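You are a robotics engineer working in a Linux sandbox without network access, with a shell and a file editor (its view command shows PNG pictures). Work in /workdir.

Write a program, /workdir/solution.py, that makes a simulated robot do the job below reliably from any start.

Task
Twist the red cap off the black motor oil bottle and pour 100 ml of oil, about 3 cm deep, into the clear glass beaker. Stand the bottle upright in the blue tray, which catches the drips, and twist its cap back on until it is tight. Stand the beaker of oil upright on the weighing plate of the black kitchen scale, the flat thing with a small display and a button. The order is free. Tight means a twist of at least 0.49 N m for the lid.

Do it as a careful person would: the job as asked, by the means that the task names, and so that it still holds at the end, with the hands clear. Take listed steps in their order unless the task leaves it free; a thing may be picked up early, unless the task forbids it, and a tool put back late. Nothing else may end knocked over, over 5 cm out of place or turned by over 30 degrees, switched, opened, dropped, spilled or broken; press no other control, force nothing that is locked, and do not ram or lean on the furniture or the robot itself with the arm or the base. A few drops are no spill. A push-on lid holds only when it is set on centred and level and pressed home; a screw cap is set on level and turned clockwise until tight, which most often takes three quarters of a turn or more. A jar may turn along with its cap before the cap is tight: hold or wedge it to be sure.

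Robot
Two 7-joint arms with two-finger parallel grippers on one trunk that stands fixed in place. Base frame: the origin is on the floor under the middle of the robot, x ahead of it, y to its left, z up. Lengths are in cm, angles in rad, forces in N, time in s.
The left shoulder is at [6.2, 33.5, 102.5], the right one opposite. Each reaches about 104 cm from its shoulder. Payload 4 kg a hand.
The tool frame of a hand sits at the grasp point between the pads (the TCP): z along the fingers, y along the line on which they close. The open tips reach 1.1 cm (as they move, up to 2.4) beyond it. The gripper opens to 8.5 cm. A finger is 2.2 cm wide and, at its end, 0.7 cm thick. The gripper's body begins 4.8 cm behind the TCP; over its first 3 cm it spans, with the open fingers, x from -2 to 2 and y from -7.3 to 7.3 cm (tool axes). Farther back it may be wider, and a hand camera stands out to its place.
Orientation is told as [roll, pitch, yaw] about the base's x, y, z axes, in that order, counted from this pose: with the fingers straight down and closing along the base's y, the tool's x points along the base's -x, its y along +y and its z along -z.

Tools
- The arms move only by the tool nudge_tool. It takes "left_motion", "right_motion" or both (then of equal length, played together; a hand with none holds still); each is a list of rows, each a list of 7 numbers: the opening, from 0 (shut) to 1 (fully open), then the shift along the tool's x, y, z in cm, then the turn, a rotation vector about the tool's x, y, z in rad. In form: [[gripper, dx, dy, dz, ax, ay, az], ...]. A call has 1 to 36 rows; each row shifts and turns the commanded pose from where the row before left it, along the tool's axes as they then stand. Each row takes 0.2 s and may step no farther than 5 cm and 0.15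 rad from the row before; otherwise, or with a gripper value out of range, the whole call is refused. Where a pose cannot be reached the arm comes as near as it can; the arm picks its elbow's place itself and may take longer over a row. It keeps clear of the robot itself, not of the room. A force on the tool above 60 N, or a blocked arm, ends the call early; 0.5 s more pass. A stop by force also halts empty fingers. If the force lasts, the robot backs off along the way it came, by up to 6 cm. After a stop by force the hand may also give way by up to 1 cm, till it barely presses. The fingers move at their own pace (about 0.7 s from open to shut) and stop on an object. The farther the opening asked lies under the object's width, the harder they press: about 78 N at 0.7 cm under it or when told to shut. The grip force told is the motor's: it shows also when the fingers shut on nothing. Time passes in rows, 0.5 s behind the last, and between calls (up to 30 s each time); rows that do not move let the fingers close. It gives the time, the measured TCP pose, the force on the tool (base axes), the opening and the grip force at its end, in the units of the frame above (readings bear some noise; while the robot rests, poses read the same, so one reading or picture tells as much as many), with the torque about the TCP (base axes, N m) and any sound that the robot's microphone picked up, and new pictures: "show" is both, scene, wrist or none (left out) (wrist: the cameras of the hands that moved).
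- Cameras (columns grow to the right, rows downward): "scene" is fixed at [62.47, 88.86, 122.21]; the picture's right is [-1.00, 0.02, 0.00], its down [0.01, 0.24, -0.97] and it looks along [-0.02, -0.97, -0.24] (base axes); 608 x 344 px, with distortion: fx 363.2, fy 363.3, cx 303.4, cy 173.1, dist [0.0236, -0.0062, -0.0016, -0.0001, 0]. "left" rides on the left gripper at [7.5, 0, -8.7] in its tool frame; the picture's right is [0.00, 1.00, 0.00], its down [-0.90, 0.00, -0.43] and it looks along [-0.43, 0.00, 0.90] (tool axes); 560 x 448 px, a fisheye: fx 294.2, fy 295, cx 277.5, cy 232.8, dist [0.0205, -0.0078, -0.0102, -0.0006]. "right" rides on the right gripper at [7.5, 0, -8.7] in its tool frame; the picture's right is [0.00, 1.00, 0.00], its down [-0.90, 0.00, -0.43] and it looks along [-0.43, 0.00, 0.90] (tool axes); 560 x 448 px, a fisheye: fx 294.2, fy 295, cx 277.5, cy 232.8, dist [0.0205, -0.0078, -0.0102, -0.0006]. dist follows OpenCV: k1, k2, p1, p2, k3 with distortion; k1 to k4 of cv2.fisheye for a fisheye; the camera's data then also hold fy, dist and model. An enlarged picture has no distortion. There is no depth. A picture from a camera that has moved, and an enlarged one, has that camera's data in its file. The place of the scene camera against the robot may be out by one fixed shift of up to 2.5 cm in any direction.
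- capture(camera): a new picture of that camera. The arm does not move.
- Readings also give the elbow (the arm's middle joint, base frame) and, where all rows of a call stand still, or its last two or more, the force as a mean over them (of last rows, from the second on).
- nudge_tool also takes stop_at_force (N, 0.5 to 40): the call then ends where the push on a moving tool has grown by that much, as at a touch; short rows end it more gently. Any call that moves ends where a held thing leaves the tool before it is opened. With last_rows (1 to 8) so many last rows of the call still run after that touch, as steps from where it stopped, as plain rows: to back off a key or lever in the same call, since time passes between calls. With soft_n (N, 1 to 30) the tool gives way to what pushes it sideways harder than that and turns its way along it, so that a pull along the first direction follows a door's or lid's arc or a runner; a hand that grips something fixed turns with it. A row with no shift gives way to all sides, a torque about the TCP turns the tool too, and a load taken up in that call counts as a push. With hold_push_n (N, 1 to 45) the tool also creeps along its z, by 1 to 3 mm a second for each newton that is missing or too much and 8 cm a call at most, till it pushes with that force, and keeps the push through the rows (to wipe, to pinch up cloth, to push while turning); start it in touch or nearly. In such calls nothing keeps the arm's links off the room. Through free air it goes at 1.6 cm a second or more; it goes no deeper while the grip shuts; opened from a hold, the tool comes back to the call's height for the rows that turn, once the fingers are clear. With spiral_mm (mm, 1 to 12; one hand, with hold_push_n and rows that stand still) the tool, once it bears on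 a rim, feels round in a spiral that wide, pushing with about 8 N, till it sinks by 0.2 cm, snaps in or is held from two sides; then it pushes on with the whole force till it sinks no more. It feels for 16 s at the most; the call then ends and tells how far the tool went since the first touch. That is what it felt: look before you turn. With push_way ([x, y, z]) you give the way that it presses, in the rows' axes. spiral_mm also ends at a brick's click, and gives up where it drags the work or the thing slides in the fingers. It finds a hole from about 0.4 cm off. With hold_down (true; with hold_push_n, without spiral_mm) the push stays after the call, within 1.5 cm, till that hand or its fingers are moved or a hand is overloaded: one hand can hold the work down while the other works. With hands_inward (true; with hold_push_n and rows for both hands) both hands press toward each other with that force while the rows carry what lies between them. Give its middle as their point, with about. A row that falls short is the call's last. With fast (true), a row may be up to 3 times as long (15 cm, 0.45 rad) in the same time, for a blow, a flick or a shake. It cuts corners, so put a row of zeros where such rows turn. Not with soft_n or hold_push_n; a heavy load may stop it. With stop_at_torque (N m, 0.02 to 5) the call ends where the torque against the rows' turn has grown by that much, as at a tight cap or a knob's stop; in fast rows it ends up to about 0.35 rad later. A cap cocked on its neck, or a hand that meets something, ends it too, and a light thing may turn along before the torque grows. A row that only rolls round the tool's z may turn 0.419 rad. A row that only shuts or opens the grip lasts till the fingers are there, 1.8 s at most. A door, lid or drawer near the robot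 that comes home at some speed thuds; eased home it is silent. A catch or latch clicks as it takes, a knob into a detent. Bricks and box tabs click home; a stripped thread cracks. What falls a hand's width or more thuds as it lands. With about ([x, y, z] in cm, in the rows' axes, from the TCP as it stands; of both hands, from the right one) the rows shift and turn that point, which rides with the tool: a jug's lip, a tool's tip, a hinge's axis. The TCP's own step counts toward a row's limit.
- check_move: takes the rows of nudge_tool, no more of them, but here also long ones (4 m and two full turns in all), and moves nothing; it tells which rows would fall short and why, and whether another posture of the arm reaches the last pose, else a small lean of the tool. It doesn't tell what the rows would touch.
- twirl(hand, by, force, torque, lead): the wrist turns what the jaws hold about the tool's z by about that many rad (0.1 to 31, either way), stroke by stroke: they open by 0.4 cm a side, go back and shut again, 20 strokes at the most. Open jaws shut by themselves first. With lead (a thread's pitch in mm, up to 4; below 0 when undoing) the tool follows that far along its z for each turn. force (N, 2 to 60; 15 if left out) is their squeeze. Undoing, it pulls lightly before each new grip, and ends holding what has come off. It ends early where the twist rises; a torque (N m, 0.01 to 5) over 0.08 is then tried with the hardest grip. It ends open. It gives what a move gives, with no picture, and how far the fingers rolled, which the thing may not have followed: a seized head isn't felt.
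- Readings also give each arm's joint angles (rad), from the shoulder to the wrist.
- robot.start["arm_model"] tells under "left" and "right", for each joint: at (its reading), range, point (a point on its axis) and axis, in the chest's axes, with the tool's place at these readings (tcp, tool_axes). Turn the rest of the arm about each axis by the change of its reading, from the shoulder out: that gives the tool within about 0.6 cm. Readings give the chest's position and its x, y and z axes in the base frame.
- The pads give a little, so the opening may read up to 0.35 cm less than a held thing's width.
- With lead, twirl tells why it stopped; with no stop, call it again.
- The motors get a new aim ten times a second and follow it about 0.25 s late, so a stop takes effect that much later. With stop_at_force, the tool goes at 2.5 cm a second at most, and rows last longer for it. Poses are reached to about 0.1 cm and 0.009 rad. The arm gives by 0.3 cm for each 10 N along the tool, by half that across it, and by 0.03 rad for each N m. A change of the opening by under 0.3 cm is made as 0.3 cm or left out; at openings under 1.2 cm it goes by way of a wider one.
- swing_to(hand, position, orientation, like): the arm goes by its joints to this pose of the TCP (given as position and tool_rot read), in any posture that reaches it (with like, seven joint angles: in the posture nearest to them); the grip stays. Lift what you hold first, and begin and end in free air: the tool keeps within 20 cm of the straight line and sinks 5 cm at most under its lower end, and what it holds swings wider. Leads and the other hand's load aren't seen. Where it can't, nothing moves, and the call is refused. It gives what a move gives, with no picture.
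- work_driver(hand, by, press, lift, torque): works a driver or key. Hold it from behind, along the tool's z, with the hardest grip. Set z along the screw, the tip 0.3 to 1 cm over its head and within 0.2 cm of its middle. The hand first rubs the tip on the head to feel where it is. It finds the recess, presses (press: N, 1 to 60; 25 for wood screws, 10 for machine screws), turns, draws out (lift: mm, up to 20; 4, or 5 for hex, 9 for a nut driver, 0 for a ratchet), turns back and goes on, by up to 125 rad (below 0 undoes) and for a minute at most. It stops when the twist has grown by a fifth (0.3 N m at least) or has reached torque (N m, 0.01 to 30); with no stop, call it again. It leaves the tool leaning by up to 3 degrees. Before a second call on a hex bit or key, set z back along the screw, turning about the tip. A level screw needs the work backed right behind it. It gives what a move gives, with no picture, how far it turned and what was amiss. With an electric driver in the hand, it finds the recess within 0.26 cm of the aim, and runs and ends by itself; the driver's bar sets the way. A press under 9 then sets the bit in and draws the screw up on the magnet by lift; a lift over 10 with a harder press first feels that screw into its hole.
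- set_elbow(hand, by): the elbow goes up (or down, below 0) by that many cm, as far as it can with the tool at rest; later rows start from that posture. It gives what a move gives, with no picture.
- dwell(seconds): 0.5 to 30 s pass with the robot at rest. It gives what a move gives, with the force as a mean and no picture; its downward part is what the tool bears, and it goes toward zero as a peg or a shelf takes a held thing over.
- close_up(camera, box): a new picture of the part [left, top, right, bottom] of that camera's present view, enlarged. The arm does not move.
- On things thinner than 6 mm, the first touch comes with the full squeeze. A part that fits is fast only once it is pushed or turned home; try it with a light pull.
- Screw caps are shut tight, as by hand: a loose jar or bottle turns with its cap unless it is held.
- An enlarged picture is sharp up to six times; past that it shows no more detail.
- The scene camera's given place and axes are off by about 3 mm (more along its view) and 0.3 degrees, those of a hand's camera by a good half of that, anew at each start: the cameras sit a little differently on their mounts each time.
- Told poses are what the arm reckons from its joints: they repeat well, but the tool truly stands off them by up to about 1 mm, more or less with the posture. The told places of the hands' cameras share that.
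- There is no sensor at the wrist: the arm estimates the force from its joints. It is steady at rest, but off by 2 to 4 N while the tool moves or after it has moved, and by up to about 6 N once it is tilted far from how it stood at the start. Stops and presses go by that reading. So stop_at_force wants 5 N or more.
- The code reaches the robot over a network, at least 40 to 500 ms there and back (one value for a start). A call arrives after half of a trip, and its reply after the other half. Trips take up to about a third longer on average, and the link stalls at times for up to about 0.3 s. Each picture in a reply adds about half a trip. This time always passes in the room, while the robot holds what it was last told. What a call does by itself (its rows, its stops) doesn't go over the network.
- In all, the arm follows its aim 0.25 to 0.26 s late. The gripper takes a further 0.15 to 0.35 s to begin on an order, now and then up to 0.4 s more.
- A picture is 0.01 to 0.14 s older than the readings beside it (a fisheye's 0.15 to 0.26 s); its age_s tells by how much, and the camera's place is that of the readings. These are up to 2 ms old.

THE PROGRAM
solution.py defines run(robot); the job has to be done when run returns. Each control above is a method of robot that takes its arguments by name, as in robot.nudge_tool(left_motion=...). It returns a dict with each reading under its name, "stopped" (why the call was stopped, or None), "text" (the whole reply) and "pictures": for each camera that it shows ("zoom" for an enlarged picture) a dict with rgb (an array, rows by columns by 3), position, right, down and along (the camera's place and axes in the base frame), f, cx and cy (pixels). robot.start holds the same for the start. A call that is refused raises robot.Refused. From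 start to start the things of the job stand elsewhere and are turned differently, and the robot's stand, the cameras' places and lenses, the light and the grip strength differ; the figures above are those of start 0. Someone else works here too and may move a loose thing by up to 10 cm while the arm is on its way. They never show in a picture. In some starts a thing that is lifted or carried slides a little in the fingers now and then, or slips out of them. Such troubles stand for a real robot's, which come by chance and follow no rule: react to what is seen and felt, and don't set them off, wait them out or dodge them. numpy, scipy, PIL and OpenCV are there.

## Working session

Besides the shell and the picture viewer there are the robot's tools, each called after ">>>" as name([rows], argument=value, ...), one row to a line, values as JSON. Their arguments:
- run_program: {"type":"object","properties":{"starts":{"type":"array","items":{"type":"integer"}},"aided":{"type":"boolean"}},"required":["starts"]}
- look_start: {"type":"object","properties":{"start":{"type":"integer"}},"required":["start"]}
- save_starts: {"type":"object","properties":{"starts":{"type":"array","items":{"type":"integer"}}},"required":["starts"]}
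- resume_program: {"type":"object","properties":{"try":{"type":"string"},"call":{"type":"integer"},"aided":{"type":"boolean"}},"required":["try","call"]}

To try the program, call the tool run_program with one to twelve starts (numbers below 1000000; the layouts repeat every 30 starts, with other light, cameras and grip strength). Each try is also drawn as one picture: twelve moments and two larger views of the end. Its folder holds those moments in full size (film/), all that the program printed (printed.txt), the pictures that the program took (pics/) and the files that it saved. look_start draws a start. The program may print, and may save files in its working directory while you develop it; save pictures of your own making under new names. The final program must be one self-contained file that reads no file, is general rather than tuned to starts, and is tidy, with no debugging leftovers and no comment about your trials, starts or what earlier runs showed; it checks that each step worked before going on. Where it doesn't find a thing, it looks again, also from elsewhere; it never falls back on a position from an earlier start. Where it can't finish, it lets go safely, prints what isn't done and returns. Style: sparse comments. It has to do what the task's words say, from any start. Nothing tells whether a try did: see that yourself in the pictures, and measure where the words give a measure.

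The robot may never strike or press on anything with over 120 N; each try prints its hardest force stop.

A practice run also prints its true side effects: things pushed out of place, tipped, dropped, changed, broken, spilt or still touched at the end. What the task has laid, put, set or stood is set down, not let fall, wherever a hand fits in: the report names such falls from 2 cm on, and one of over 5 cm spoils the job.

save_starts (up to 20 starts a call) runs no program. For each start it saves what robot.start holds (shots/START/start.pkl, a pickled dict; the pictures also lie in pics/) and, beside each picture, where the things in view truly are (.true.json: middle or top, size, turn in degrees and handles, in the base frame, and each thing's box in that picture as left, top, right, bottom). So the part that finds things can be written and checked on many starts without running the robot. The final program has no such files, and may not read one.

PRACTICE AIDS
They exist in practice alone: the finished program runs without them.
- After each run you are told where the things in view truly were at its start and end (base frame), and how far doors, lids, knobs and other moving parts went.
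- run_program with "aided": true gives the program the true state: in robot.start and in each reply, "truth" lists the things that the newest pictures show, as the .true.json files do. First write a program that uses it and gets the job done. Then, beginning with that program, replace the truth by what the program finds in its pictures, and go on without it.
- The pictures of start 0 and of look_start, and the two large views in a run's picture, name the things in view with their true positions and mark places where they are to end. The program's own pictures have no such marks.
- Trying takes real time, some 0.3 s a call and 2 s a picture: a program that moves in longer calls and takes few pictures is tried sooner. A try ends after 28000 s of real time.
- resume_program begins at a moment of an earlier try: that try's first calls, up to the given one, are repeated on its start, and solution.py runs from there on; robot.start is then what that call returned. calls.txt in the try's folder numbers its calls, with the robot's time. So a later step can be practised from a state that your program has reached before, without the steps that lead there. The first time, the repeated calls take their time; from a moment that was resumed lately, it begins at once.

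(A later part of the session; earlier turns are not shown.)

```bash
cd /workdir && cat src/d_job.py
```

```text
WANTED_ML = 100.0
RIPPLE_ML = 4.0  # by this much the level reads high while oil runs in
TIGHT_NM = 0.75
CAP_PITCH, BODY_PITCH, BEAKER_PITCH, WATCH_PITCH = 55.0, 15.0, 55.0, 38.0
STROKE = 105.0
THREAD_PITCH = 0.4
BODY_HOLD = np.array([-2.3, 0.0, 12.0])
BEAKER_HOLD = 7.3
SWERVES = np.arange(-80.0, 81, 5)
ATTEMPTS = 6
LOOKOUTS = [((36.0, 26.0, 130.0), 0.0, 54.0), ((50.0, 16.0, 130.0), 0.0, 60.0), ((40.0, 36.0, 124.0), -25.0, 45.0)]
SWING_POSE = np.array([54.0, -14.0, 121.0]), 45.0, BODY_PITCH
FINDERS = {"bottle": find_bottle, "beaker": find_beaker, "tray": find_tray, "scale": find_scale, "cap": find_cap}

# balls that enclose what is carried: x, y, z from its foot, and radius
LOADS = {
    "bottle": np.array([(x, 0, z, 3.0) for x in (-3, 3) for z in (3.0, 8.0, 13.0)]),
    "beaker": np.array([(0, 0, 3.8, 3.8)]),
}


def grip_pose(place, heading, pitch, height, behind=0.0):
    return place + height * UP - behind * way(heading), aim(heading, pitch)


def body_pose(place, heading):
    return grip_pose(place, heading, BODY_PITCH, BODY_HOLD[2], -BODY_HOLD[0])


def cap_pose(place, heading, middle, depth=0.0):
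    return grip_pose(place, heading, CAP_PITCH, middle + 1.45 - depth, 0.65 - 0.4 * depth)


def watch_pose(place, heading):
    return grip_pose(place, heading, WATCH_PITCH, 10.5, 17.0)


def tilted_bottle(beaker, heading, tilt):
    """The bottle's foot and axes when tilted to its left, as low over the beaker as is safe."""
    heights = np.arange(0, LIP_HEIGHT, 0.3)
    underside = bottle_halves(heights)[1] + np.where(np.abs(heights - BODY_HOLD[2]) < 2.5, 1.4, 0) - NECK_RADIUS
    cos, sin = np.cos(np.radians(tilt)), np.sin(np.radians(tilt))
    lead = np.interp(tilt, (0, 25), (-8.5, -1.0))
    ahead = lead + underside * cos + (heights - LIP_HEIGHT) * sin
    above = (heights - LIP_HEIGHT) * cos - underside * sin
    floor = np.clip(BEAKER_HEIGHT + 1.3 + 6 * (ahead + BEAKER_RADIUS + 0.8), min(1 + tilt / 4, 3.0), BEAKER_HEIGHT + 1.3)
    lip = beaker + lead * way(heading + 90.0) + (floor - above).max() * UP
    axes = spin(heading) @ turn([-np.radians(tilt), 0, 0])
    return lip - axes @ (0, NECK_RADIUS, LIP_HEIGHT), axes


def best(options, margin, cost=0.0, possible=None):
    """The possible option with the least cost among those with a good margin, else with the best margin."""
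    order = np.argsort(cost - np.minimum(margin, 3.5) - 0.05 * np.minimum(margin, 8))
    for rank in range(int(len(order) ** 0.5)):
        if possible is None or possible(options[order[rank ** 2]]):
            return options[order[rank ** 2]]
    raise Failed("no way was found for the arm")


class Job:
    def __init__(self, robot):
        self.robot, self.readings = robot, dict(robot.start)
        self.left, self.right = Arm(robot, self.readings, "left"), Arm(robot, self.readings, "right")
        self.things = {}
        self.edge = self.clutter = None
        self.cap_state = "tight"
        self.hold = BODY_HOLD
        self.tilt, self.pouring_at, self.aimed = 0.0, None, None
        self.oil = 0.0

    # Looking

    def park(self, arm, lookout=LOOKOUTS[0]):
        (x, y, z), heading, pitch = lookout
        sign = 1 if arm is self.left else -1
        pose = np.array([x, sign * y, z]), sign * heading, pitch
        if abs(arm.pitch - pitch) > 25:
            if arm.pitch < pitch:
                arm.rise(30)
                arm.move(*SWING_POSE)
            arm.swing(*pose, WRIST_BENT_DOWN)
        elif length(arm.position - pose[0]) > 0.5:
            arm.travel(*pose)

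    def survey(self, *kinds):
        """Finds these things from above with the free hands, from further places if need be."""
        arms = [arm for arm in (self.left, self.right) if not arm.load]
        missing = list(kinds)
        for lookout in LOOKOUTS:
            for arm in arms:
                self.park(arm, lookout)
            views = [arm.look() for arm in arms]
            self.edge = self.edge or find_edge(views)
            for kind in list(missing):
                thing = FINDERS[kind](views, (self.edge, *WORK_ZONE[1:]) if kind == "scale" else WORK_ZONE)
                if thing:
                    self.things[kind] = thing
                    missing.remove(kind)
            if not missing:
                break
        for arm in arms:
            self.park(arm)
        if missing:
            raise Failed(f"the {missing[0]} was not found")
        if self.clutter is None:
            self.clutter = find_clutter(views, self.things.values(), self.edge)

    def shift_of(self, kind, view):
        """Looks for a thing near its known place; how far it has moved, or None if it is not seen."""
        known = self.things[kind]
        hint = [known] if kind in ("tray", "scale") else []
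        seen = FINDERS[kind]([view], zone_round(known.place, 13 + SIZES[kind][0]), *hint)
        if seen is None:
            return None
        self.things[kind] = seen
        return length((seen.place - known.place)[:2])

    # Planning

    def clearance(self, points, ignore=()):
        cells = points[..., :2] - (MAP_ZONE[0], MAP_ZONE[2])
        beside = map_coordinates(self.clutter, cells.reshape(-1, 2).T, order=1, mode="nearest").reshape(cells.shape[:-1])
        gaps = [1.5 + np.hypot(beside, np.maximum(points[..., 2] - BENCH - 17, 0))]
        gaps += [thing.distance(points) for kind, thing in self.things.items() if kind not in ignore]
        return np.minimum.reduce(gaps)

    def room(self, arm, pose, ignore=()):
        """The least margin of these hand poses to the things, the other hand and the arm's limits."""
        other = self.right if arm is self.left else self.left
        points = place_balls(HAND, *pose)
        gaps = self.clearance(points, ignore)
        if other.load:
            for ball, radius in other.balls():
                gaps = np.minimum(gaps, length(points - ball) - radius - 1)
        return np.minimum((gaps - HAND[:, 3]).min(-1), arm.ease(*pose) + 1)

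    def room_to_grip(self, arm, pose, ignore):
        poses = pose, backed_off(pose), overhead(backed_off(pose))
        return np.minimum.reduce([self.room(arm, pose, ignore) for pose in poses])

    def grip_heading(self, arm, kind, pose_at, margin=np.inf, cost=0.0):
        """The heading from which the hand best grips a thing; `pose_at` gives the pose for a place and heading."""
        place = self.things[kind].place
        headings = arm.radial(place) + SWERVES
        margin = np.minimum(margin, self.room_to_grip(arm, pose_at(place, headings), (kind,)))
        return best(headings, margin, cost + 0.01 * np.abs(SWERVES), lambda heading: arm.gets_to(pose_at(place, heading)))

    def free_spots(self, margin):
        grid = level_grid((self.edge + margin, self.edge + BARE_DEPTH - margin, -30, 30), 0.0, 2.0)
        return grid.reshape(-1, 3)

    def pour_heading(self):
        beaker = self.things["beaker"].place
        headings, margins = np.arange(-10.0, 91, 5), []
        for heading in headings:
            feet, axes = map(np.array, zip(*(tilted_bottle(beaker, heading, tilt) for tilt in (0, 25, 50, 70, 95))))
            pose = feet + axes @ BODY_HOLD, axes @ aim(0.0, BODY_PITCH)
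            load = self.clearance(place_balls(LOADS["bottle"], feet, axes), ("bottle", "beaker", "cap")) - 2
            strain = 88 - length(pose[0] - SHOULDERS["right"])
            margins.append(min(self.room(self.right, pose, ("bottle", "beaker")).min(), load.min(), strain.min(),
                               feet[0, 0] - self.edge - 1))
        return best(headings, np.array(margins), 0.01 * np.abs(headings - 25))

    def stroke_room(self, places):
        """The left hand's margin for a whole stroke on a cap at each of these places."""
        starts = np.arange(-130.0, -95, 10)
        return np.minimum.reduce([self.left.ease(*cap_pose(places[:, None], starts + share * STROKE, CAP_MIDDLE + 3))
                                  for share in (0, 0.5, 1)]).max(axis=1)

    def station(self):
        """Where and how the bottle is to stand while its cap is worked."""
        pour_heading = self.pour_heading()
        pour_start = tilted_bottle(self.things["beaker"].place, pour_heading, 0)[0]
        places, headings = self.free_spots(7.0), np.arange(0.0, 91, 10)
        standing = self.clearance(places + UP, ("bottle",)) - 5.5
        margin = np.minimum(standing, self.stroke_room(places) + 1)[:, None]
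        pose = body_pose(places[:, None], headings)
        margin = np.minimum.reduce(np.broadcast_arrays(
            margin, self.room(self.right, pose, ("bottle",)), self.room(self.right, backed_off(pose), ("bottle",))))
        cost = (0.03 * length(places - pour_start) + 0.01 * length(places - self.things["bottle"].place))[:, None]
        cost = cost + 0.005 * np.abs(headings - pour_heading)
        return best(list(itertools.product(places, headings)), margin.ravel(), cost.ravel())

    def hover(self, points, radius):
        """The height at which a load steps over the low things near these points."""
        height = np.full(points.shape[:-1], 1.0)
        for thing in self.things.values():
            top = SIZES[thing.kind][3]
            if top < 5:
                beside = thing.distance(points * (1, 1, 0) + thing.place * UP) - radius
                height = np.maximum(height, top + 1.1 - 1.2 * np.maximum(beside - 1.5, 0))
        return height.max(-1)

    def route(self, arm, kind, foot, yaw, goal, goal_yaw):
        """Hand poses that take a load low over the bench, by the best point on the way."""
        share = np.linspace(0, 1, 16)[:, None]
        start, goal = at(foot), at(goal)
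        vias = np.vstack([(start + goal) / 2, self.free_spots(4.0)[::2]])[:, None]
        feet = np.concatenate([start + (vias - start) * share, vias + (goal - vias) * share[1:]], axis=1)
        covered = np.cumsum(length(np.diff(feet, axis=1, prepend=feet[:, :1])), axis=1) + 1e-6
        turned = (goal_yaw - yaw) * covered / covered[:, -1:]
        load_axes = np.stack([way(yaw + turned), way(yaw + turned + 90), np.broadcast_to(UP, feet.shape)], -1)
        balls = place_balls(LOADS[kind], feet, load_axes)
        feet = feet + self.hover(balls, LOADS[kind][:, 3])[..., None] * UP
        grip = spin(yaw).T
        pose = feet + load_axes @ (grip @ (arm.position - foot)), load_axes @ (grip @ aim(arm.heading, arm.pitch))
        gaps = self.clearance(balls, (kind, "tray", "scale", "cap")) - LOADS[kind][:, 3]
        margin = np.minimum.reduce([gaps.min(-1), self.room(arm, pose, (kind,)), feet[..., 0] - self.edge - 2])
        chosen = np.argmin(covered[:, -1] + 4 * (np.maximum(3 - margin, 0) ** 2).sum(-1))
        effort = covered[chosen] + np.abs(turned[chosen]) / 4
        marks = np.linspace(0, effort[-1], int(effort[-1] / 1.2) + 2)
        path = np.column_stack([np.interp(marks, effort, x) for x in (*pose[0][chosen].T, turned[chosen])])
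        return [(x[:3], aim(arm.heading + x[3], arm.pitch)) for x in path]

    # Handling

    def approach(self, arm, kind, plan, opening=FULL_OPENING):
        """Brings the open hand round a thing, following it if it has been moved; `plan` gives the pose."""
        arm.opening = opening
        for _ in range(5):
            tcp, axes = plan()
            arm.travel(backed_off((tcp, axes))[0], *angles(axes))
            before = self.things[kind].place
            shift = self.shift_of(kind, arm.look())
            if shift is None:
                self.survey(kind)
            elif shift < 1.5:
                tcp = tcp + (self.things[kind].place - before) * (1, 1, 0)
                arm.move(tcp - (STAND_OFF - 1) * axes[:, 2])
                if not arm.touch(tcp - arm.position, 9):
                    return
                arm.withdraw()
        raise Failed(f"the {kind} could not be reached")

    def set_down(self, arm, gap, force=8):
        """Lowers what the hand holds till it bears, about `gap` lower."""
        floor = arm.position[2] - gap
        if gap > 2:
            arm.move(arm.position - (gap - 1.8) * UP, step=1.0)
        for push in (force, force + 4):
            arm.touch((floor - 1.5 - arm.position[2]) * UP, push)
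            if arm.position[2] < floor + 0.5:
                return

    def carry(self, arm, kind, gauge, goal, target=None):
        """Carries a load to `goal()`, looking at it and at the `target` on the way.

        From a picture, `gauge` gives the load's foot and yaw, and whether the hold is still good.
        """
        for leg in range(14):
            view = arm.look()
            foot, yaw, firm = gauge(view)
            self.things[kind] = Thing(kind, foot, yaw)
            if target:
                self.shift_of(target, view)
            place, goal_yaw = goal()
            if leg and length((foot - place)[:2]) < 0.8 and abs(goal_yaw - yaw) < 4:
                return foot
            if not firm and self.clearance(at(foot, 1.0), (kind,)) > SIZES[kind][0] + 0.5:
                raise Failed(f"the {kind} has slid in the {arm.side} hand")
            poses = self.route(arm, kind, foot, yaw, place, goal_yaw)
            arm.drive(arm.line(poses[0][0], step=0.6) + poses[1:11 if len(poses) > 14 else None])
        raise Failed(f"the {kind} could not be brought to its place")

    def cap_in_hand(self, arm, view=None):
        guess = arm.position + 0.5 * way(arm.heading) - 1.1 * UP
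        middle, quality = fit_cap([view or arm.look()], guess, rise=True)
        if quality < 0.25 or length(middle - guess) > 3:
            raise Failed(f"the cap is not between the {arm.side} fingers")
        return middle - spin(arm.heading) @ arm.sight_error

    def bottle_in_hand(self, view=None):
        """The foot of the bottle whose body the right hand holds, and how far it has slid."""
        arm = self.right
        axes = arm.axes @ aim(0.0, BODY_PITCH).T
        foot = find_neck(view or arm.look(), arm.position - axes @ self.hold, axes)
        if foot is not None:
            self.hold = axes.T @ (arm.position - foot) + arm.sight_error
        return arm.position - axes @ self.hold, np.inf if foot is None else length(self.hold - BODY_HOLD)

    def neck_place(self):
        return at(np.median([self.bottle_in_hand()[0] for _ in range(3)], axis=0))

    def move_bottle(self, goal, target=None):
        """The right hand takes the closed bottle by its cap and stands it at `goal()`."""
        arm = self.right

        def pose_at(place, heading):
            return cap_pose(place, heading, CAP_MIDDLE, 0.7)

        def plan():
            bottle, (place, yaw) = self.things["bottle"], goal()
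            arrivals = arm.radial(bottle.place) + SWERVES + wrap(yaw - bottle.yaw, 180)
            margin = self.room_to_grip(arm, pose_at(place + 2 * UP, arrivals), ("bottle",))
            cost = 0.0002 * (SWERVES ** 2 + (arrivals - arm.radial(place)) ** 2)
            return pose_at(bottle.place, self.grip_heading(arm, "bottle", pose_at, margin, cost))

        def gauge(view):
            middle = self.cap_in_hand(arm, view)
< truncated lines 301-334 >
... == "off":
            seen = find_neck(arm.look(), bottle.place, spin(heading))
        else:
            middle, quality = fit_cap([arm.look()], bottle.place + CAP_MIDDLE * UP)
            seen = middle if quality >= 0.3 else None
        if seen is None or length((seen - bottle.place)[:2]) > 1.5:
            raise Failed("the bottle is not where it stood")
        if arm.touch(body_pose(bottle.place, heading)[0] - arm.position, 9):
            raise Failed("the right hand met something on its way to the bottle")
        arm.grip("body")
        self.hold = BODY_HOLD

    def carry_open_bottle(self, place, heading):
        def gauge(view):
            foot, slide = self.bottle_in_hand(view)
            return foot, self.right.heading, slide < 1.0

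        self.carry(self.right, "bottle", gauge, lambda: (place, heading))

    def tilt_bottle(self, tilt, step=3.0):
        """Tilts the open bottle about its lip, which stays over the beaker; tells how far it has slid."""
        poses = [(foot + axes @ self.hold, axes @ aim(0.0, BODY_PITCH)) for foot, axes in (
            tilted_bottle(*self.pouring_at, x) for x in np.linspace(self.tilt, tilt, int(abs(tilt - self.tilt) / step) + 2))]
        start, self.aimed, self.tilt = self.aimed, poses[-1] if tilt else None, tilt
        self.right.drive(poses[1:], start=start)
        return self.bottle_in_hand()[1]

    def right_bottle(self):
        for tilt in (self.tilt - 15, 40.0, 12.0, 0.0):
            if 0 <= tilt < self.tilt:
                self.tilt_bottle(tilt, 4.0)

    def stand_bottle(self):
        """Stands the bottle that the right hand holds by its body, and takes a fresh hold."""
        arm = self.right
        self.right_bottle()
        self.set_down(arm, self.bottle_in_hand()[0][2] - BENCH)
        arm.open()
        if self.cap_state == "off":
            foot, slide = self.bottle_in_hand()
            if slide == np.inf:
                raise Failed("the bottle is not between the right fingers")
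            arm.move(body_pose(at(foot), arm.heading)[0], pitch=BODY_PITCH, step=1.0)
            self.things["bottle"] = Thing("bottle", at(foot), arm.heading)
            self.hold = BODY_HOLD
        arm.grip("body")

    def stroke(self, middle, degrees, **options):
        """Turns the cap in the left hand about its axis, following the thread."""
        arm = self.left
        poses = [(middle + spin(angle) @ (arm.position - middle) + UP * THREAD_PITCH * angle / 360, spin(angle) @ arm.axes)
                 for angle in np.linspace(0, degrees, int(abs(degrees) / 5) + 2)[1:]]
        return arm.follow(poses, **options)

    def grip_cap(self, middle, heading):
        """The left hand swings open round the cap on the bottle to `heading` and grips it."""
        arm = self.left
        arm.open(6.5)
        arm.move(cap_pose(at(middle), heading, middle[2] - BENCH)[0], heading)
        middle = self.cap_in_hand(arm)
        arm.move(cap_pose(at(middle), heading, middle[2] - BENCH)[0], heading)
        arm.grip("cap")
        return middle

    def stroke_ends(self):
        """The headings between which the left hand, which is at the cap, can turn it."""
        arm, place = self.left, self.things["bottle"].place

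        def farthest(turns):
            headings = arm.heading + turns
            for heading in headings[self.room(arm, cap_pose(place, headings, CAP_MIDDLE + 3), ("bottle",)) > 0]:
                if arm.reaches(*(cap_pose(place, x, CAP_MIDDLE + 4) for x in np.linspace(arm.heading, heading, 5))):
                    return heading
            return arm.heading

        high = farthest(np.arange(STROKE / 2, 0, -7.5))
        low = farthest(np.arange(high - STROKE - arm.heading, 0, 7.5))
        if high - low < 45:
            raise Failed("the left hand has no room to turn the cap")
        return low, high

    def reach_cap_on_bottle(self):
        def pose_at(place, heading):
            return cap_pose(place, heading, CAP_MIDDLE)

        self.approach(self.left, "bottle", lambda: pose_at(
            self.things["bottle"].place, self.grip_heading(self.left, "bottle", pose_at)), 6.5)

    def uncap(self):
        arm = self.left
        self.reach_cap_on_bottle()
        low, high = self.stroke_ends()
        # seen from both ends of the stroke, the camera's error turns with the hand and the cap stays put
        middle, sights = self.cap_in_hand(arm), []
        for heading in (high, low):
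            arm.move(cap_pose(at(middle), heading, CAP_MIDDLE)[0], heading)
            sights += [self.cap_in_hand(arm), spin(arm.heading)]
        first, first_axes, second, second_axes = sights
        level = np.linalg.solve((first_axes - second_axes)[:2, :2], (first - second)[:2])
        arm.sight_error = arm.sight_error + (*level, (first + second)[2] / 2 - BENCH - CAP_MIDDLE)
        middle = self.cap_in_hand(arm)
        self.cap_state = "loose"
        for turned in np.arange(1, 12) * (high - low):
            middle = self.grip_cap(middle, low)
            if self.stroke(middle, high - low):
                raise Failed("the cap does not turn")
            if turned < 280:
                continue
            seated = arm.position
            if not arm.touch(3 * UP, 12):
                self.cap_state = "off"
                self.right.sight_error += spin(-self.right.heading) @ (self.neck_place() - at(middle))
                return
            arm.move(seated)
        raise Failed("the cap does not come off")

    def lay_cap_aside(self):
        arm = self.left
        bottle = self.things["bottle"].place
        pour_start = tilted_bottle(self.things["beaker"].place, self.pour_heading(), 0)[0]
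        places, headings = self.free_spots(4.0), np.arange(-100.0, 31, 10)
        lane = length(places[:, None] - np.linspace(bottle, pour_start, 8)).min(-1) - 7
        margin = np.minimum(self.clearance(places + UP) - 3, lane)[:, None]
        margin = np.minimum(margin, self.room_to_grip(arm, cap_pose(places[:, None], headings, 1.1), ()))
        cost = 0.02 * length(places - bottle)[:, None] + 0.005 * np.abs(headings - arm.radial(places)[:, None])
        place, heading = best(list(itertools.product(places, headings)), margin.ravel(), cost.ravel(),
                              lambda option: arm.gets_to(cap_pose(*option, 1.1)))
        arm.travel(cap_pose(place, heading, 1.1)[0] + 2.5 * UP, heading, CAP_PITCH, 2.5)
        middle = self.cap_in_hand(arm)
        self.set_down(arm, middle[2] - CAP_HEIGHT / 2 - BENCH, 6)
        arm.withdraw()
        self.things["cap"] = Thing("cap", at(middle))
        if self.shift_of("cap", arm.look()) is None:
            self.survey("cap")

    def watch_beaker(self):
        """The left hand goes where it sees into the beaker past the bottle; returns the heading to pour at."""
        for _ in range(4):
            beaker, heading = self.things["beaker"].place, self.pour_heading()
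            headings = heading + np.arange(-150.0, -44, 5)
            side = best(headings, self.room(self.left, watch_pose(beaker, headings)), 0.01 * np.abs(headings - heading + 85),
                        lambda side: self.left.gets_to(watch_pose(beaker, side)))
            self.left.travel(watch_pose(beaker, side)[0], side, WATCH_PITCH)
            shift = self.shift_of("beaker", self.left.look())
            if shift is None:
                self.survey("beaker")
            elif shift < 1.5:
                return heading
        raise Failed("the beaker could not be kept in view")

    def take_cap(self):
        arm = self.left

        def pose_at(place, heading):
            return cap_pose(place, heading, 1.2)

        if "cap" not in self.things:
            self.survey("cap")
        self.approach(arm, "cap", lambda: pose_at(self.things["cap"].place, self.grip_heading(arm, "cap", pose_at)), 6.5)
        arm.grip("cap")
        del self.things["cap"]

    def seat_cap(self):
        """Sets the cap in the left hand on the neck, feeling round for it if it lands on the rim."""
        arm = self.left
        heading = self.grip_heading(arm, "bottle", lambda place, heading: cap_pose(place, heading, CAP_MIDDLE))
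        arm.travel(cap_pose(self.things["bottle"].place, heading, CAP_MIDDLE + 4.5)[0], heading, CAP_PITCH, 2.5)
        for offset in ((0, 0), (0.4, 0), (-0.4, 0), (0, 0.4), (0, -0.4)):
            above = self.neck_place() + spin(self.right.heading) @ (*offset, CAP_MIDDLE + 3)
            for _ in range(2):
                arm.move(arm.position + above - self.cap_in_hand(arm), heading, CAP_PITCH, 1.0)
            top = arm.position
            arm.touch(-3.5 * UP, 7)
            if top[2] - arm.position[2] < 2.1:
                arm.follow([(arm.position, arm.axes)] * 2, hold_push_n=10, spiral_mm=4, push_way=arm.downward)
            if top[2] - arm.position[2] > 2.1 and self.cap_in_hand(arm)[2] < BENCH + CAP_MIDDLE + 1:
                self.cap_state = "loose"
                return
            arm.move(top, step=1.0)
        raise Failed("the cap does not go on the neck")

    def recover(self):
        """Puts down what the hands carry; only the bottle's body stays held."""
        for arm in (self.right, self.left):
            if arm.load == "body":
                self.stand_bottle()
            elif arm.load == "cap" and self.cap_state == "off":
                self.lay_cap_aside()
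            else:
                if arm.load in ("bottle", "beaker"):
                    self.set_down(arm, self.things[arm.load].place[2] - BENCH)
                    self.things[arm.load].place = at(self.things[arm.load].place)
                arm.withdraw()

    # The steps of the job

    def look_round(self):
        self.survey("bottle", "beaker", "tray", "scale")

    def open_bottle(self):
        self.hold_bottle()
        if self.cap_state != "off":
            self.uncap()
            self.lay_cap_aside()

    def pour(self):
        self.hold_bottle()
        heading = self.watch_beaker()
        self.pouring_at = self.things["beaker"].place, heading
        self.carry_open_bottle(tilted_bottle(*self.pouring_at, 0)[0], heading)

        def tilt_to(tilt, step=3.0):
            if self.tilt_bottle(tilt, step) > 1.8:
                raise Failed("the bottle has slid in the right hand")

        def read_oil():
            self.oil = oil_volume(self.left.look(), self.things["beaker"])
            return self.readings["time"]

        for tilt in (8.0, 25.0, 46.0):
            tilt_to(tilt)
        shift = self.shift_of("beaker", self.left.look())
        if shift is None or shift > 1.5:
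            raise Failed("the beaker is not under the bottle's lip")
        self.pouring_at = self.things["beaker"].place, heading
        read_oil()
        tilt, flowed = self.tilt, False
        while self.oil < WANTED_ML - 7 and tilt < 112:
            now, rate = self.readings["time"], 0.0
            while self.oil + 1.5 * rate < WANTED_ML + RIPPLE_ML and tilt < 112:
                tilt_to(tilt)
                before, then, now = self.oil, now, read_oil()
                gain = max(self.oil - before, 0)
                rate, flowed = gain / max(now - then, 0.5), flowed or gain > 2.5
                wanted_rate = np.clip((WANTED_ML - self.oil) / 8, 2.0, 5.0)
                tilt += np.clip(0.25 * (wanted_rate - rate) + gain / 30, -2, 1.2) if flowed else 2
            tilt = self.tilt - 0.5
            tilt_to(tilt - 10, 6.0)
            self.readings.update(self.robot.dwell(seconds=2.5))
            read_oil()
        self.right_bottle()
        if abs(self.oil - WANTED_ML) > 12:
            raise Hopeless(f"the beaker holds about {self.oil:.0f} ml")

    def close_bottle(self):
        arm = self.left
        self.hold_bottle()
        if self.cap_state == "off":
            arm.rise()
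            self.carry_open_bottle(*self.station())
            self.stand_bottle()
            self.take_cap()
            self.seat_cap()
        else:
            self.reach_cap_on_bottle()
        low, high = self.stroke_ends()
        middle = self.cap_in_hand(arm)
        for _ in range(12):
            middle = self.grip_cap(middle, high)
            stopped = self.stroke(middle, low - high, hold_push_n=8, push_way=arm.downward, stop_at_torque=TIGHT_NM)
            if stopped and high - arm.heading < 25:
                self.cap_state = "tight"
                arm.withdraw()
                self.right.withdraw()
                return
        raise Failed("the cap does not come tight")

    def bottle_to_tray(self):
        for moves in range(2):
            self.survey("bottle", "tray", "beaker")
            bottle, tray = self.things["bottle"], self.things["tray"]
            if tray.distance(bottle.place + ring(*SIZES["bottle"][:3], -30.0) @ spin(bottle.yaw).T).max() < 0:
                return
            if not moves:
                self.move_bottle(lambda: (self.things["tray"].place, self.things["tray"].yaw), "tray")
        raise Failed("the bottle is not in the tray")

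    def beaker_to_scale(self):
        arm = self.left
        self.survey("beaker", "scale")

        def plate():
            return self.things["scale"].place + PLATE_OFFSET * way(self.things["scale"].yaw)

        def pose_at(place, heading):
            return grip_pose(place, heading, BEAKER_PITCH, BEAKER_HOLD)

        def goal():
            headings = arm.radial(plate()) + SWERVES
            margin = self.room_to_grip(arm, pose_at(plate() + 2 * UP, headings), ("beaker",))
            return plate(), best(headings, margin, 0.01 * np.abs(SWERVES))

        def gauge(view):
            held = arm.position - BEAKER_HOLD * UP
            foot = find_oil(view, held, depth)
            if foot is None:
                raise Failed("the beaker is not between the left fingers")
            return foot, arm.heading, length(foot - held) < 1.5

        depth = self.oil / (np.pi * BEAKER_BORE ** 2)
        self.approach(arm, "beaker", lambda: pose_at(self.things["beaker"].place, self.grip_heading(arm, "beaker", pose_at)))
        arm.grip("beaker")
        foot = self.carry(arm, "beaker", gauge, goal, "scale")
        self.set_down(arm, foot[2] - BENCH - SIZES["scale"][3], 6)
        arm.withdraw()
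        view = arm.look()
        self.shift_of("scale", view)
        foot = find_oil(view, at(foot, SIZES["scale"][3]), depth)
        if foot is None or length((foot - plate())[:2]) > 3:
            raise Failed("the beaker is not on the weighing plate")
        self.park(arm)


STEPS = ["look_round", "open_bottle", "pour", "close_bottle", "bottle_to_tray", "beaker_to_scale"]


def run(robot):
    job = Job(robot)
    for step in STEPS:
        for attempt in range(ATTEMPTS):
            try:
                getattr(job, step)()
                break
            except (Failed, robot.Refused) as trouble:
                print(trouble)
                if attempt == ATTEMPTS - 1:
                    raise
                job.recover()
```

```bash
cd /workdir && sed -n 296,340p src/d_job.py; cat dev/sum.sh dev/lg.sh dev/ed.py dev/vw.py; ls runs | tail -20; ls dev
```

```text
            cost = 0.0002 * (SWERVES ** 2 + (arrivals - arm.radial(place)) ** 2)
            return pose_at(bottle.place, self.grip_heading(arm, "bottle", pose_at, margin, cost))

        def gauge(view):
            middle = self.cap_in_hand(arm, view)
            slide = length(cap_pose(middle, arm.heading, 0.0, 0.7)[0] - arm.position)
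            return middle - CAP_MIDDLE * UP, arm.heading + twist, slide < 0.9

        def nearest_goal():
            (place, yaw), present = goal(), self.things["bottle"].yaw
            return place, present + wrap(yaw - present, 180)

        self.approach(arm, "bottle", plan, 7.5)
        arm.grip("bottle")
        twist = self.things["bottle"].yaw - arm.heading
        foot = self.carry(arm, "bottle", gauge, nearest_goal, target)
        self.set_down(arm, foot[2] - BENCH - (0.3 if target else 0.0))
        self.things["bottle"].place = at(foot)
        arm.withdraw()

    def hold_bottle(self):
        """The right hand grips the bottle's body, where both hands can work on it."""
        arm = self.right
        if arm.load == "body":
            return
        place, heading = self.station()
        if self.cap_state == "tight":
            self.move_bottle(lambda: (place, heading))
        if self.cap_state == "off" or self.shift_of("bottle", arm.look()) is None:
            self.survey("bottle")
        bottle = self.things["bottle"]
        heading += wrap(bottle.yaw - heading, 180)
        self.park(arm)
        start = backed_off(body_pose(bottle.place, heading))[0] + UP
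        arm.swing(*SWING_POSE, WRIST_BENT_UP)
        arm.opening = FULL_OPENING
        arm.move(at(start, 30), heading)
        arm.move(start)
        if self.cap_state == "off":
            seen = find_neck(arm.look(), bottle.place, spin(heading))
        else:
            middle, quality = fit_cap([arm.look()], bottle.place + CAP_MIDDLE * UP)
            seen = middle if quality >= 0.3 else None
        if seen is None or length((seen - bottle.place)[:2]) > 1.5:
            raise Failed("the bottle is not where it stood")
#!/bin/bash
for d in /workdir/runs/$1*; do echo "--- $(basename $d)"; grep -E "^(!!|Traceback|END)|heard" $d/log.txt | sed -E 's/ p\[.*heard/ heard/; s/[a-z_]+>//g' | cut -c1-130 | head -${N:-12}; echo "   oil: $(grep '  oil' $d/log.txt | awk '$2>0{printf "%.0f ", $2}')"; done
#!/bin/bash
# compact log view: lg.sh RUN [grep pattern]
f=$(ls -d /workdir/runs/$1* | head -1)/log.txt
grep -v -E '>(travel|park|withdraw|rise)[> ]' $f | sed -E 's/ q\[[^]]*\]//; s/[a-z_]+>//g; s/ +/ /g; s/\[ /[/g; s/\. / /g; s/\.\]/]/g; s/stopped in //; s/\((left|right) hand\)//' | sed -E "s/STOP row ([0-9]+) : the (force|torque).*/STOP \1 \2/; s/; the commanded pose[^.]*one//" | cut -c1-${W:-150}
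def sub(f,a,b):
    p=f'/workdir/src/{f}.py' if '/' not in f else f; s=open(p).read()
    assert s.count(a)==1,(f,s.count(a),a)
    open(p,'w').write(s.replace(a,b))
def span(f,a,z,b):
    p=f'/workdir/src/{f}.py' if '/' not in f else f; s=open(p).read()
    assert s.count(a)==1,(f,s.count(a),a)
    i=s.index(a); j=s.index(z,i+1) if z else len(s)
    open(p,'w').write(s[:i]+b+s[j:])
import pickle,cv2,sys,glob,numpy as np
def load(f):
    d=pickle.load(open(f,'rb'))
    if d['rgb'].ndim<3 or d['rgb'].shape[-1]!=3: d['rgb']=cv2.imdecode(d['rgb'],1)
    return d
def pic(run,n): return load(glob.glob(f'runs/{run}*/v{int(n):03d}_*.pkl')[0])
def mont(ims,nc,out='dev/m.png'):
    ims=list(ims)
    while len(ims)%nc: ims.append(ims[0]*0)
    cv2.imwrite(out,np.vstack([np.hstack(ims[i:i+nc]) for i in range(0,len(ims),nc)])[...,::-1])
if __name__=='__main__':
    run=sys.argv[1]; ims=[]
    for a in sys.argv[2:]:
        if ':' in a: run,a=a.split(':')
        im=pic(run,a)['rgb'].copy(); cv2.putText(im,a,(3,440),0,.6,(255,0,255),2); ims.append(im)
    mont(ims,min(3,len(ims)))
015_start13
015_start14
015_start15
015_start16
015_start17
015_start18
015_start19
016_start0
017_start0
018_start0
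019_start0
020_start0
021_start1
021_start2
021_start3
021_start4
021_start5
021_start6
022_start2
022_start3
cal.py
cal2.py
cal3.py
cal4.py
cal5.py
e1.py
e10.py
e11.py
e12.py
e2.py
e3.py
e4.py
e5.py
e6.py
e7.py
e8.py
e9.py
ed.py
harness.py
lg.sh
lib0.py
lv.py
m.png
m_scene_0.png
m_scene_10.png
m_sl.png
m_sr.png
mont.py
ortho.py
ov.py
plan.py
pourlib.py
prof.py
reach.py
sum.sh
summ.py
tcap.py
tneck.py
tneck2.py
toil.py
tp.py
trim.py
vw.py
```

>>> run_program(starts=[1,2,3,4], aided=true)

```text
start 1: the program ran to its end; ended at 415 s after 318 calls; force stops 0; side effects: none; picture: runs/023_start1/film.png
truly, at the start (base frame, cm): motor oil bottle middle [56.6, -5.6, 96.1], turned -144.0 degrees; lab beaker middle [57.8, 10.3, 89.7], turned 26.0 degrees; bolt tray top [63.3, -41.2, 85.2], turned 61.0 degrees; kitchen scale pan top [69.8, 29.0, 86.8], turned -90.0 degrees; lid middle [56.6, -5.6, 106.5], turned -144.0 degrees; kitchen scale tare button middle [59.4, 23.5, 86.9], slid to -0.0 (shut 0.0, open 0.2)
truly, at the end (base frame, cm): motor oil bottle middle [63.2, -41.1, 96.5], turned -117.0 degrees; lab beaker middle [69.2, 29.1, 91.5], turned 46.0 degrees; kitchen scale pan top [69.8, 29.0, 86.8], turned -90.0 degrees; lid middle [63.2, -41.1, 106.9], turned -109.0 degrees
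truly, parts that move: kitchen scale tare button slides from 0 (shut) to 2 (open) mm: -0 at the start, -0 to -0 on the way, -0 at the end; vice jaw slides from 0 (shut) to 80 (open) mm: 0 at the start, 0 to 0 on the way, 0 at the end; vice screw bar turns from 0 (shut) to 200 (open) degrees: 0 at the start, 0 to 0 on the way, 0 at the end

start 2: the program ran to its end; ended at 419 s after 326 calls; force stops 0; side effects: none; picture: runs/023_start2/film.png
truly, at the start (base frame, cm): motor oil bottle middle [51.6, -7.0, 96.1], turned 130.0 degrees; lab beaker middle [57.7, 13.3, 89.7], turned 2.0 degrees; bolt tray top [65.0, -22.8, 85.2], turned 170.0 degrees; kitchen scale pan top [62.6, 29.0, 86.8], turned -90.0 degrees; lid middle [51.6, -7.0, 106.5], turned 130.0 degrees; kitchen scale tare button middle [52.2, 23.5, 86.9], slid to -0.0 (shut 0.0, open 0.2); kitchen scale middle [60.8, 29.0, 85.9], turned -90.0 degrees; vice jaw middle [46.5, 55.0, 92.0], slid to 0.0 (shut 0.0, open 8.0); vice screw bar middle [39.0, 55.0, 89.6], turned to 0.0 degrees (shut 0.0, open 200.0)
truly, at the end (base frame, cm): motor oil bottle middle [64.7, -22.8, 96.5], turned -8.0 degrees; lab beaker middle [62.3, 29.2, 91.5], turned 18.0 degrees; bolt tray top [65.0, -22.8, 85.2], turned 170.0 degrees; kitchen scale pan top [62.6, 29.0, 86.8], turned -90.0 degrees; lid middle [64.7, -22.8, 106.9], turned -37.0 degrees
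truly, parts that move: kitchen scale tare button slides from 0 (shut) to 2 (open) mm: -0 at the start, -0 to -0 on the way, -0 at the end; vice jaw slides from 0 (shut) to 80 (open) mm: 0 at the start, 0 to 0 on the way, 0 at the end; vice screw bar turns from 0 (shut) to 200 (open) degrees: 0 at the start, 0 to 0 on the way, 0 at the end

start 3: the program ran to its end; ended at 484 s after 321 calls; force stops 0; side effects: none; picture: runs/023_start3/film.png
truly, at the start (base frame, cm): motor oil bottle middle [66.2, -14.5, 96.1], turned 14.0 degrees; lab beaker middle [69.4, -1.6, 89.7], turned 108.0 degrees; bolt tray top [54.0, -37.0, 85.2], turned -44.0 degrees; kitchen scale pan top [72.1, 24.0, 86.8], turned -90.0 degrees; lid middle [66.2, -14.5, 106.5], turned 14.0 degrees; kitchen scale tare button middle [61.7, 18.5, 86.9], slid to -0.0 (shut 0.0, open 0.2)
truly, at the end (base frame, cm): motor oil bottle middle [54.1, -37.1, 96.5], turned 140.0 degrees; lab beaker middle [72.2, 24.3, 91.5], turned 129.0 degrees; bolt tray top [54.0, -37.0, 85.2], turned -44.0 degrees; kitchen scale pan top [72.1, 24.0, 86.8], turned -90.0 degrees; lid middle [54.1, -37.1, 107.0], turned 106.0 degrees
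truly, parts that move: kitchen scale tare button slides from 0 (shut) to 2 (open) mm: -0 at the start, -0 to -0 on the way, -0 at the end; vice jaw slides from 0 (shut) to 80 (open) mm: 0 at the start, 0 to 0 on the way, 0 at the end; vice screw bar turns from 0 (shut) to 200 (open) degrees: 0 at the start, 0 to 0 on the way, 0 at the end

start 4: the program ran to its end; ended at 190 s after 113 calls; force stops 0; side effects: oil bottle is still touched; picture: runs/023_start4/film.png
truly, at the start (base frame, cm): motor oil bottle middle [54.4, -14.0, 96.1], turned 92.0 degrees; lab beaker middle [70.0, 6.5, 89.7], turned 120.0 degrees; bolt tray top [54.1, -31.7, 85.2], turned 12.0 degrees; kitchen scale pan top [76.8, 26.9, 86.8], turned -90.0 degrees; lid middle [54.4, -14.0, 106.5], turned 92.0 degrees; blue bolt tray middle [54.1, -31.7, 87.0], turned 12.0 degrees
truly, at the end (base frame, cm): motor oil bottle middle [67.4, -6.0, 96.1], turned 44.0 degrees; lab beaker middle [70.0, 6.5, 89.7], turned 120.0 degrees; kitchen scale pan top [76.8, 26.9, 86.8], turned -90.0 degrees; kitchen scale tare button middle [66.4, 21.4, 86.9], slid to -0.0 (shut 0.0, open 0.2); kitchen scale middle [75.0, 26.9, 85.9], turned -90.0 degrees; lid middle [52.6, 8.1, 86.1], turned 32.0 degrees; blue bolt tray middle [54.1, -31.7, 87.0], turned 12.0 degrees; vice jaw middle [46.5, 50.0, 92.0], slid to 0.0 (shut 0.0, open 8.0); vice screw bar middle [39.0, 50.0, 89.6], turned to 0.0 degrees (shut 0.0, open 200.0); yellow nut tray middle [97.0, 20.9, 86.7], turned -90.0 degrees; green gear tray middle [85.0, 50.9, 87.0], turned -90.0 degrees; booted cable terminal middle [99.2, -27.9, 86.2], turned 51.0 degrees; thin black lead middle [90.8, -43.6, 85.7]
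truly, parts that move: kitchen scale tare button slides from 0 (shut) to 2 (open) mm: -0 at the start, -0 to -0 on the way, -0 at the end; vice jaw slides from 0 (shut) to 80 (open) mm: 0 at the start, 0 to 0 on the way, 0 at the end; vice screw bar turns from 0 (shut) to 200 (open) degrees: 0 at the start, 0 to 0 on the way, 0 at the end
it found no way there; nothing moved
the bottle has slid in the right hand
CRASH of {expected:.1f} cm")
<run_path>.Failed: the right hand shut on 4.8 cm instead of 5.7 cm
```

```bash
cd /workdir; dev/sum.sh 023; W=170 dev/lg.sh 023_start4 | tail -90
```

```text
--- 023_start1
END
   oil: 43 61 64 64 69 76 84 88 90 92 93 95 99 102 99 
--- 023_start2
END
   oil: 41 55 57 59 62 75 83 85 85 86 88 91 93 98 103 102 
--- 023_start3
END
   oil: 20 26 38 41 54 70 79 82 86 87 93 102 97 
--- 023_start4
!! FAILED it found no way there; nothing moved
!! FAILED the bottle has slid in the right hand
Traceback (most recent call last):
Traceback (most recent call last):
END
   oil: 
#69 look left cap_in_hand cap tool[-0.28 -0.02 1.36] tilt 0 yaw 144.0
 cap_in_hand [59.43 -2.24 106.56] err [-0.07 -0.04 -0.04]
#70 t=124.8 L move n1 p[59.71 -1.71 108.02] w6.53 F[0 0 1] T[0.14 -0.05 -0.02]
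#71 t=126.3 L open n1 p[59.71 -1.71 108.04] w3.91 F[0 0 0] T[0.13 -0.06 -0.01]
#72 t=130.3 L stroke n17 p[58.93 -1.83 108.12] w3.91 F[2 -0 -2] T[-0.5 0.54 -0.45]
#73 t=131.8 L open n1 p[58.93 -1.78 108.13] w6.55 F[3 0 0] T[0.09 0.45 -0.34]
#74 t=135.2 L move n14 p[59.62 -1.68 108.1 ] w6.55 F[-1 1 1] T[0 -0.11 0.05]
#75 look left cap_in_hand cap tool[-0.38 -0.1 1.45] tilt 0 yaw -134.0
 cap_in_hand [59.49 -2.23 106.62] err [-0.01 -0.03 -0.08]
#76 t=136.3 L move n1 p[59.8 -1.58 108.02] w6.55 F[-1 1 1] T[0.02 -0.16 0.01]
#77 t=138.4 L open n1 p[59.79 -1.58 108.03] w3.91 F[0 1 0] T[-0.09 -0.06 -0.04]
#78 t=142.5 L stroke n17 p[58.83 -1.83 108.11] w3.91 F[4 0 1] T[-0.12 0.57 -0.27]
#79 t=143.9 L open n1 p[58.91 -1.85 108.04] w6.53 F[3 0 -1] T[-0.16 0.32 -0.09]
#80 t=147.4 L move n14 p[59.72 -1.57 108.05] w6.53 F[0 2 1] T[0.08 -0.03 -0.09]
#81 look left cap_in_hand cap tool[-0.11 -0.09 1.46] tilt 0 yaw -52.0
 cap_in_hand [59.49 -2.29 106.87] err [-0.01 0.01 0.07]
#82 t=148.5 L move n1 p[59.77 -1.74 108.2 ] w6.53 F[0 2 0] T[-0.06 0.19 0.18]
#83 t=150.4 L open n1 p[59.76 -1.76 108.31] w3.96 F[0 1 1] T[-0.06 -0.18 0.18]
#84 t=154.4 L stroke n17 p[58.96 -1.93 108.36] w3.96 F[4 -0 -1] T[-0.03 0.49 -0.27]
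#85 t=157.3 L touch n11 p[59.01 -1.92 111.27] w3.96 F[3 2 -2] T[-0.35 0.28 -0.33]
#86 look right bottle_in_hand bottle tool[-0.36 0.13 2.54] tilt 0 yaw 62.0
 bottle_in_hand hold [-1.86 -0.22 12.01] slide 0.5 err [-0.5 0.34 0.14] tilt 0.0
#87 look right bottle_in_hand bottle tool[-0.36 0.13 2.54] tilt 0 yaw 62.0
 bottle_in_hand hold [-2.13 -0.3 12.17] slide 0.4 err [-0.23 0.43 -0.01] tilt 0.0
#88 look right bottle_in_hand bottle tool[-0.36 0.13 2.54] tilt 0 yaw 62.0
 bottle_in_hand hold [-2.17 -0.31 12.18] slide 0.4 err [-0.19 0.43 -0.02] tilt 0.0
 pour_heading 80.0
#89 check reaches every row is in reach
#93 look left cap_in_hand cap tool[-0.46 -0.02 1.54] tilt 1 yaw 32.0
 cap_in_hand [52.58 8.13 88.24] err [0.08 0.03 -0.26]
#94 t=165.3 L move n1 p[52.07 8.35 89.75] w3.96 F[2 2 0] T[-0.41 0.31 -0.39]
#95 t=168.1 L touch n12 p[52.14 8.38 87.59] w3.96 F[2 0 0] T[-0.17 0.26 -0.17] STOP 11 force
#98 look left lay_cap_aside
 find cap [52.59 8.17] yaw 0 err [-0.01 0.07]
== pour after call 98
 pour_heading 25.0
#99 check reaches every row is in reach
#103 look left watch_beaker
 find beaker [69.75 6.95] yaw 0 err [-0.25 0.45]
#104 look right carry bottle tool[-0.34 0.09 2.55] tilt 0 yaw 61.0
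 bottle_in_hand hold [-2.29 0.11 12.15] slide 0.2 err [-0.09 -0.02 -0.01] tilt 0.0
#105 t=181.7 R carry n12 p[64.57 -7.46 98.07] w5.71 F[-1 -3 -6] T[-0.54 0.51 0.08]
#106 look right carry bottle tool[-0.32 0.14 2.57] tilt 0 yaw 45.0
 bottle_in_hand hold [-0.9 0.42 12.02] slide 1.5 err [-1.49 -0.29 0.1 ] tilt 0.0
!! FAILED the bottle has slid in the right hand
#107 look right bottle_in_hand bottle tool[-0.32 0.14 2.57] tilt 0 yaw 45.0
 bottle_in_hand hold [-0.15 0.58 11.96] slide 2.2 err [-2.25 -0.45 0.17] tilt 0.0
#108 t=184.4 R touch n9 p[64.61 -7.49 97.17] w5.71 F[-1 1 -0] T[-0.65 0.66 -0.27] STOP 6 force
#109 t=186.3 R open n1 p[64.62 -7.49 97.19] w8.52 F[-2 0 2] T[-0.55 0.38 -0.54]
#110 look right bottle_in_hand
 bottle_in_hand hold [0.89 0.76 11.94] slide 3.3 err [-3.34 -0.61 0.32] tilt 0.0
#111 t=188.2 R move n4 p[62.88 -10.14 97.02] w8.52 F[-2 0 2] T[-0.29 0.38 -0.22]
#112 t=190.1 R open n1 p[62.82 -10.18 97.03] w4.80 F[-1 0 5] T[-0.52 0.63 -0.26]
Traceback (most recent call last):
 File "solution.py", line 1232, in run
 getattr(job, step)()
 ~~~~~~~~~~~~~~~~~~^^
 File "solution.py", line 1329, in traced
 try: return f(s, *a, **k)
 ~^^^^^^^^^^^^
 File "solution.py", line 1120, in pour
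 self.carry_open_bottle(tilted_bottle(*self.pouring_at, 0)[0], heading)
 ~~~~~~~~~~~~~~~~~~~~~~^^^^^^^^^^^^^^^^^^^^^^^^^^^^^^^^^^^^^^^^^^^^^^^^
 File "solution.py", line 928, in carry_open_bottle
 self.carry(self.right, "bottle", gauge, lambda: (place, heading))
 ~~~~~~~~~~^^^^^^^^^^^^^^^^^^^^^^^^^^^^^^^^^^^^^^^^^^^^^^^^^^^^^^^
 File "solution.py", line 838, in carry
 raise Failed(f"the {kind} has slid in the {arm.side} hand")
<.Failed: the bottle has slid in the right hand

During handling of the above exception, another exception occurred:

Traceback (most recent call last):
 File "solution.py", line 1339, in run
 try: _run(spy)
 ~~~~^^^^^
 File "solution.py", line 1238, in run
 job.recover()
 ~~~~~~~~~~~^^
 File "solution.py", line 1096, in recover
 self.stand_bottle()
 ~~~~~~~~~~~~~~~~~^^
 File "solution.py", line 956, in stand_bottle
 arm.grip("body")
 ~~~~~~~~^^^^^^^^
 File "solution.py", line 568, in grip
 raise Failed(f"the {self.side} hand shut on {self.width:.1f} cm instead of {expected:.1f} cm")
<.Failed: the right hand shut on 4.8 cm instead of 5.7 cm

END
```

```bash
cd /workdir && python3 dev/vw.py 023_start4 86 104 106 107 110 103; W=170 dev/lg.sh 023_start4 | head -60
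```

```text
== look_round after call 0
#3 look left survey
#4 look right survey
 find bottle [54.17 -13.5 ] yaw 93 err [-0.23 0.5 ] 0.7
 find beaker [69.65 7.15] yaw 0 err [-0.35 0.65]
 find tray [54.04 -31.04] yaw 13 err [-0.06 0.66] 1.0
 find scale [74.57 27.22] yaw 0 err [-0.43 0.33] 0.2
== open_bottle after call 4
 pour_heading 25.0
 station (array([59.5, -2 , 85 ]), np.float64(60.0))
#5 check reaches every row is in reach
#8 look right approach
 find bottle [54.05 -13.64] yaw 92 err [-0.35 0.36] -0.3
#9 t=24.3 R move n1 p[50.38 -16.05 112.99] w7.51 F[-0 1 1] T[-0.24 0.26 -0.08]
#10 t=29.8 R touch n24 p[53.77 -13.83 107.28] w7.51 F[1 1 1] T[-0.31 0.56 -0.22]
#11 t=31.9 R open n1 p[53.78 -13.85 107.34] w3.91 F[1 -1 4] T[-0.15 0.43 -0.06]
#12 look right carry cap tool[-0.07 0.1 0.86] tilt 1 yaw 92.0
 cap_in_hand [54 -13.32 106.5 ] err [-0.2 0.38 -0.1 ]
#13 t=35.2 R carry n12 p[56.67 -7.48 108.29] w3.91 F[0 -2 -8] T[0.22 0.39 0.07]
#14 look right carry cap tool[0.04 0.06 0.87] tilt 0 yaw 75.0
 cap_in_hand [57.04 -6.98 107.49] err [-0.16 0.42 -0.11]
#15 t=38.0 R carry n9 p[59.05 -2.41 108.36] w3.91 F[0 0 -9] T[-0.05 0.05 -0.23]
#16 look right carry cap tool[0.01 0.1 0.94] tilt 0 yaw 61.0
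 cap_in_hand [59.44 -2.02 107.53] err [-0.16 0.48 -0.07]
#17 t=40.3 R touch n9 p[59.02 -2.34 107.3 ] w3.91 F[1 0 -4] T[-0.15 0.41 0.04] STOP 7 force
#20 look right hold_bottle
 find bottle [59.31 -1.96] yaw 59 err [-0.29 0.54] -1.5
!! FAILED it found no way there; nothing moved
== open_bottle after call 24
 pour_heading 25.0
 station (array([59.5, -2 , 85 ]), np.float64(60.0))
#25 check reaches every row is in reach
#28 look right approach
 find bottle [59.27 -2.07] yaw 60 err [-0.33 0.43] -1.2
#29 t=54.8 R move n1 p[55.51 -4.33 113.05] w7.49 F[-0 -1 2] T[-0.04 0.26 0.1 ]
#30 t=60.2 R touch n24 p[58.95 -2.22 107.39] w7.49 F[-0 0 1] T[-0.34 0.08 -0.04]
#31 t=61.9 R open n1 p[59 -2.35 107.41] w3.91 F[1 -1 2] T[-0.25 0.28 -0.09]
#32 look right carry cap tool[-0.19 0.02 0.85] tilt 1 yaw 61.0
 cap_in_hand [59.1 -1.84 106.5 ] err [-0.2 0.36 -0.1 ]
#33 t=63.6 R carry n3 p[59.37 -2.43 108.36] w3.91 F[-0 0 -9] T[-0.13 0.1 -0.43]
#34 look right carry cap tool[-0.21 0.06 0.9 ] tilt 1 yaw 60.0
 cap_in_hand [59.52 -1.96 107.45] err [-0.18 0.34 -0.05]
#35 t=65.7 R touch n8 p[59.36 -2.4 107.48] w3.91 F[3 -1 -4] T[-0.08 0.62 -0.01] STOP 6 force
#38 look right hold_bottle
 find bottle [59.45 -2.2 ] yaw 60 err [-0.35 0.4 ] -1.2
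#41 t=80.5 R swing n0 p[54.01 -14 121.05] w6.67 F[1 -1 3] T[-0.38 0.67 0.24]
#42 t=81.7 R move n3 p[54.39 -10.92 114.99] w8.52 F[-1 -2 3] T[-0.49 0.43 -0.1 ]
#43 t=83.4 R move n5 p[54.36 -10.84 100 ] w8.52 F[-0 -2 3] T[-0.37 0.48 0.12]
#44 look right hold_bottle
#45 t=90.0 R touch n28 p[58.11 -4.25 97.13] w8.52 F[-0 -2 2] T[-0.48 0.39 0.2 ]
#46 t=91.9 R open n1 p[58.21 -4.36 97.2 ] w5.71 F[-0 -5 3] T[-0.29 0.45 0.02]
#47 check reaches every row is in reach
#50 look left approach
 find bottle [59.3 -2.38] yaw 63 err [-0.2 -0.08] 1.2
#51 t=97.4 L move n1 p[58.79 2.33 113.72] w6.53 F[3 2 1] T[-0.17 0.39 -0.19]
#52 t=102.9 L touch n24 p[59.22 -1.61 107.95] w6.53 F[2 1 2] T[0.18 0.34 -0.19]
#53 check reaches every row is in reach
#54 check reaches every row is in reach
 stroke_ends [-113.59 -31.09]
#55 look left cap_in_hand cap tool[-0.2 -0.1 1.51] tilt 0 yaw 62.0
```

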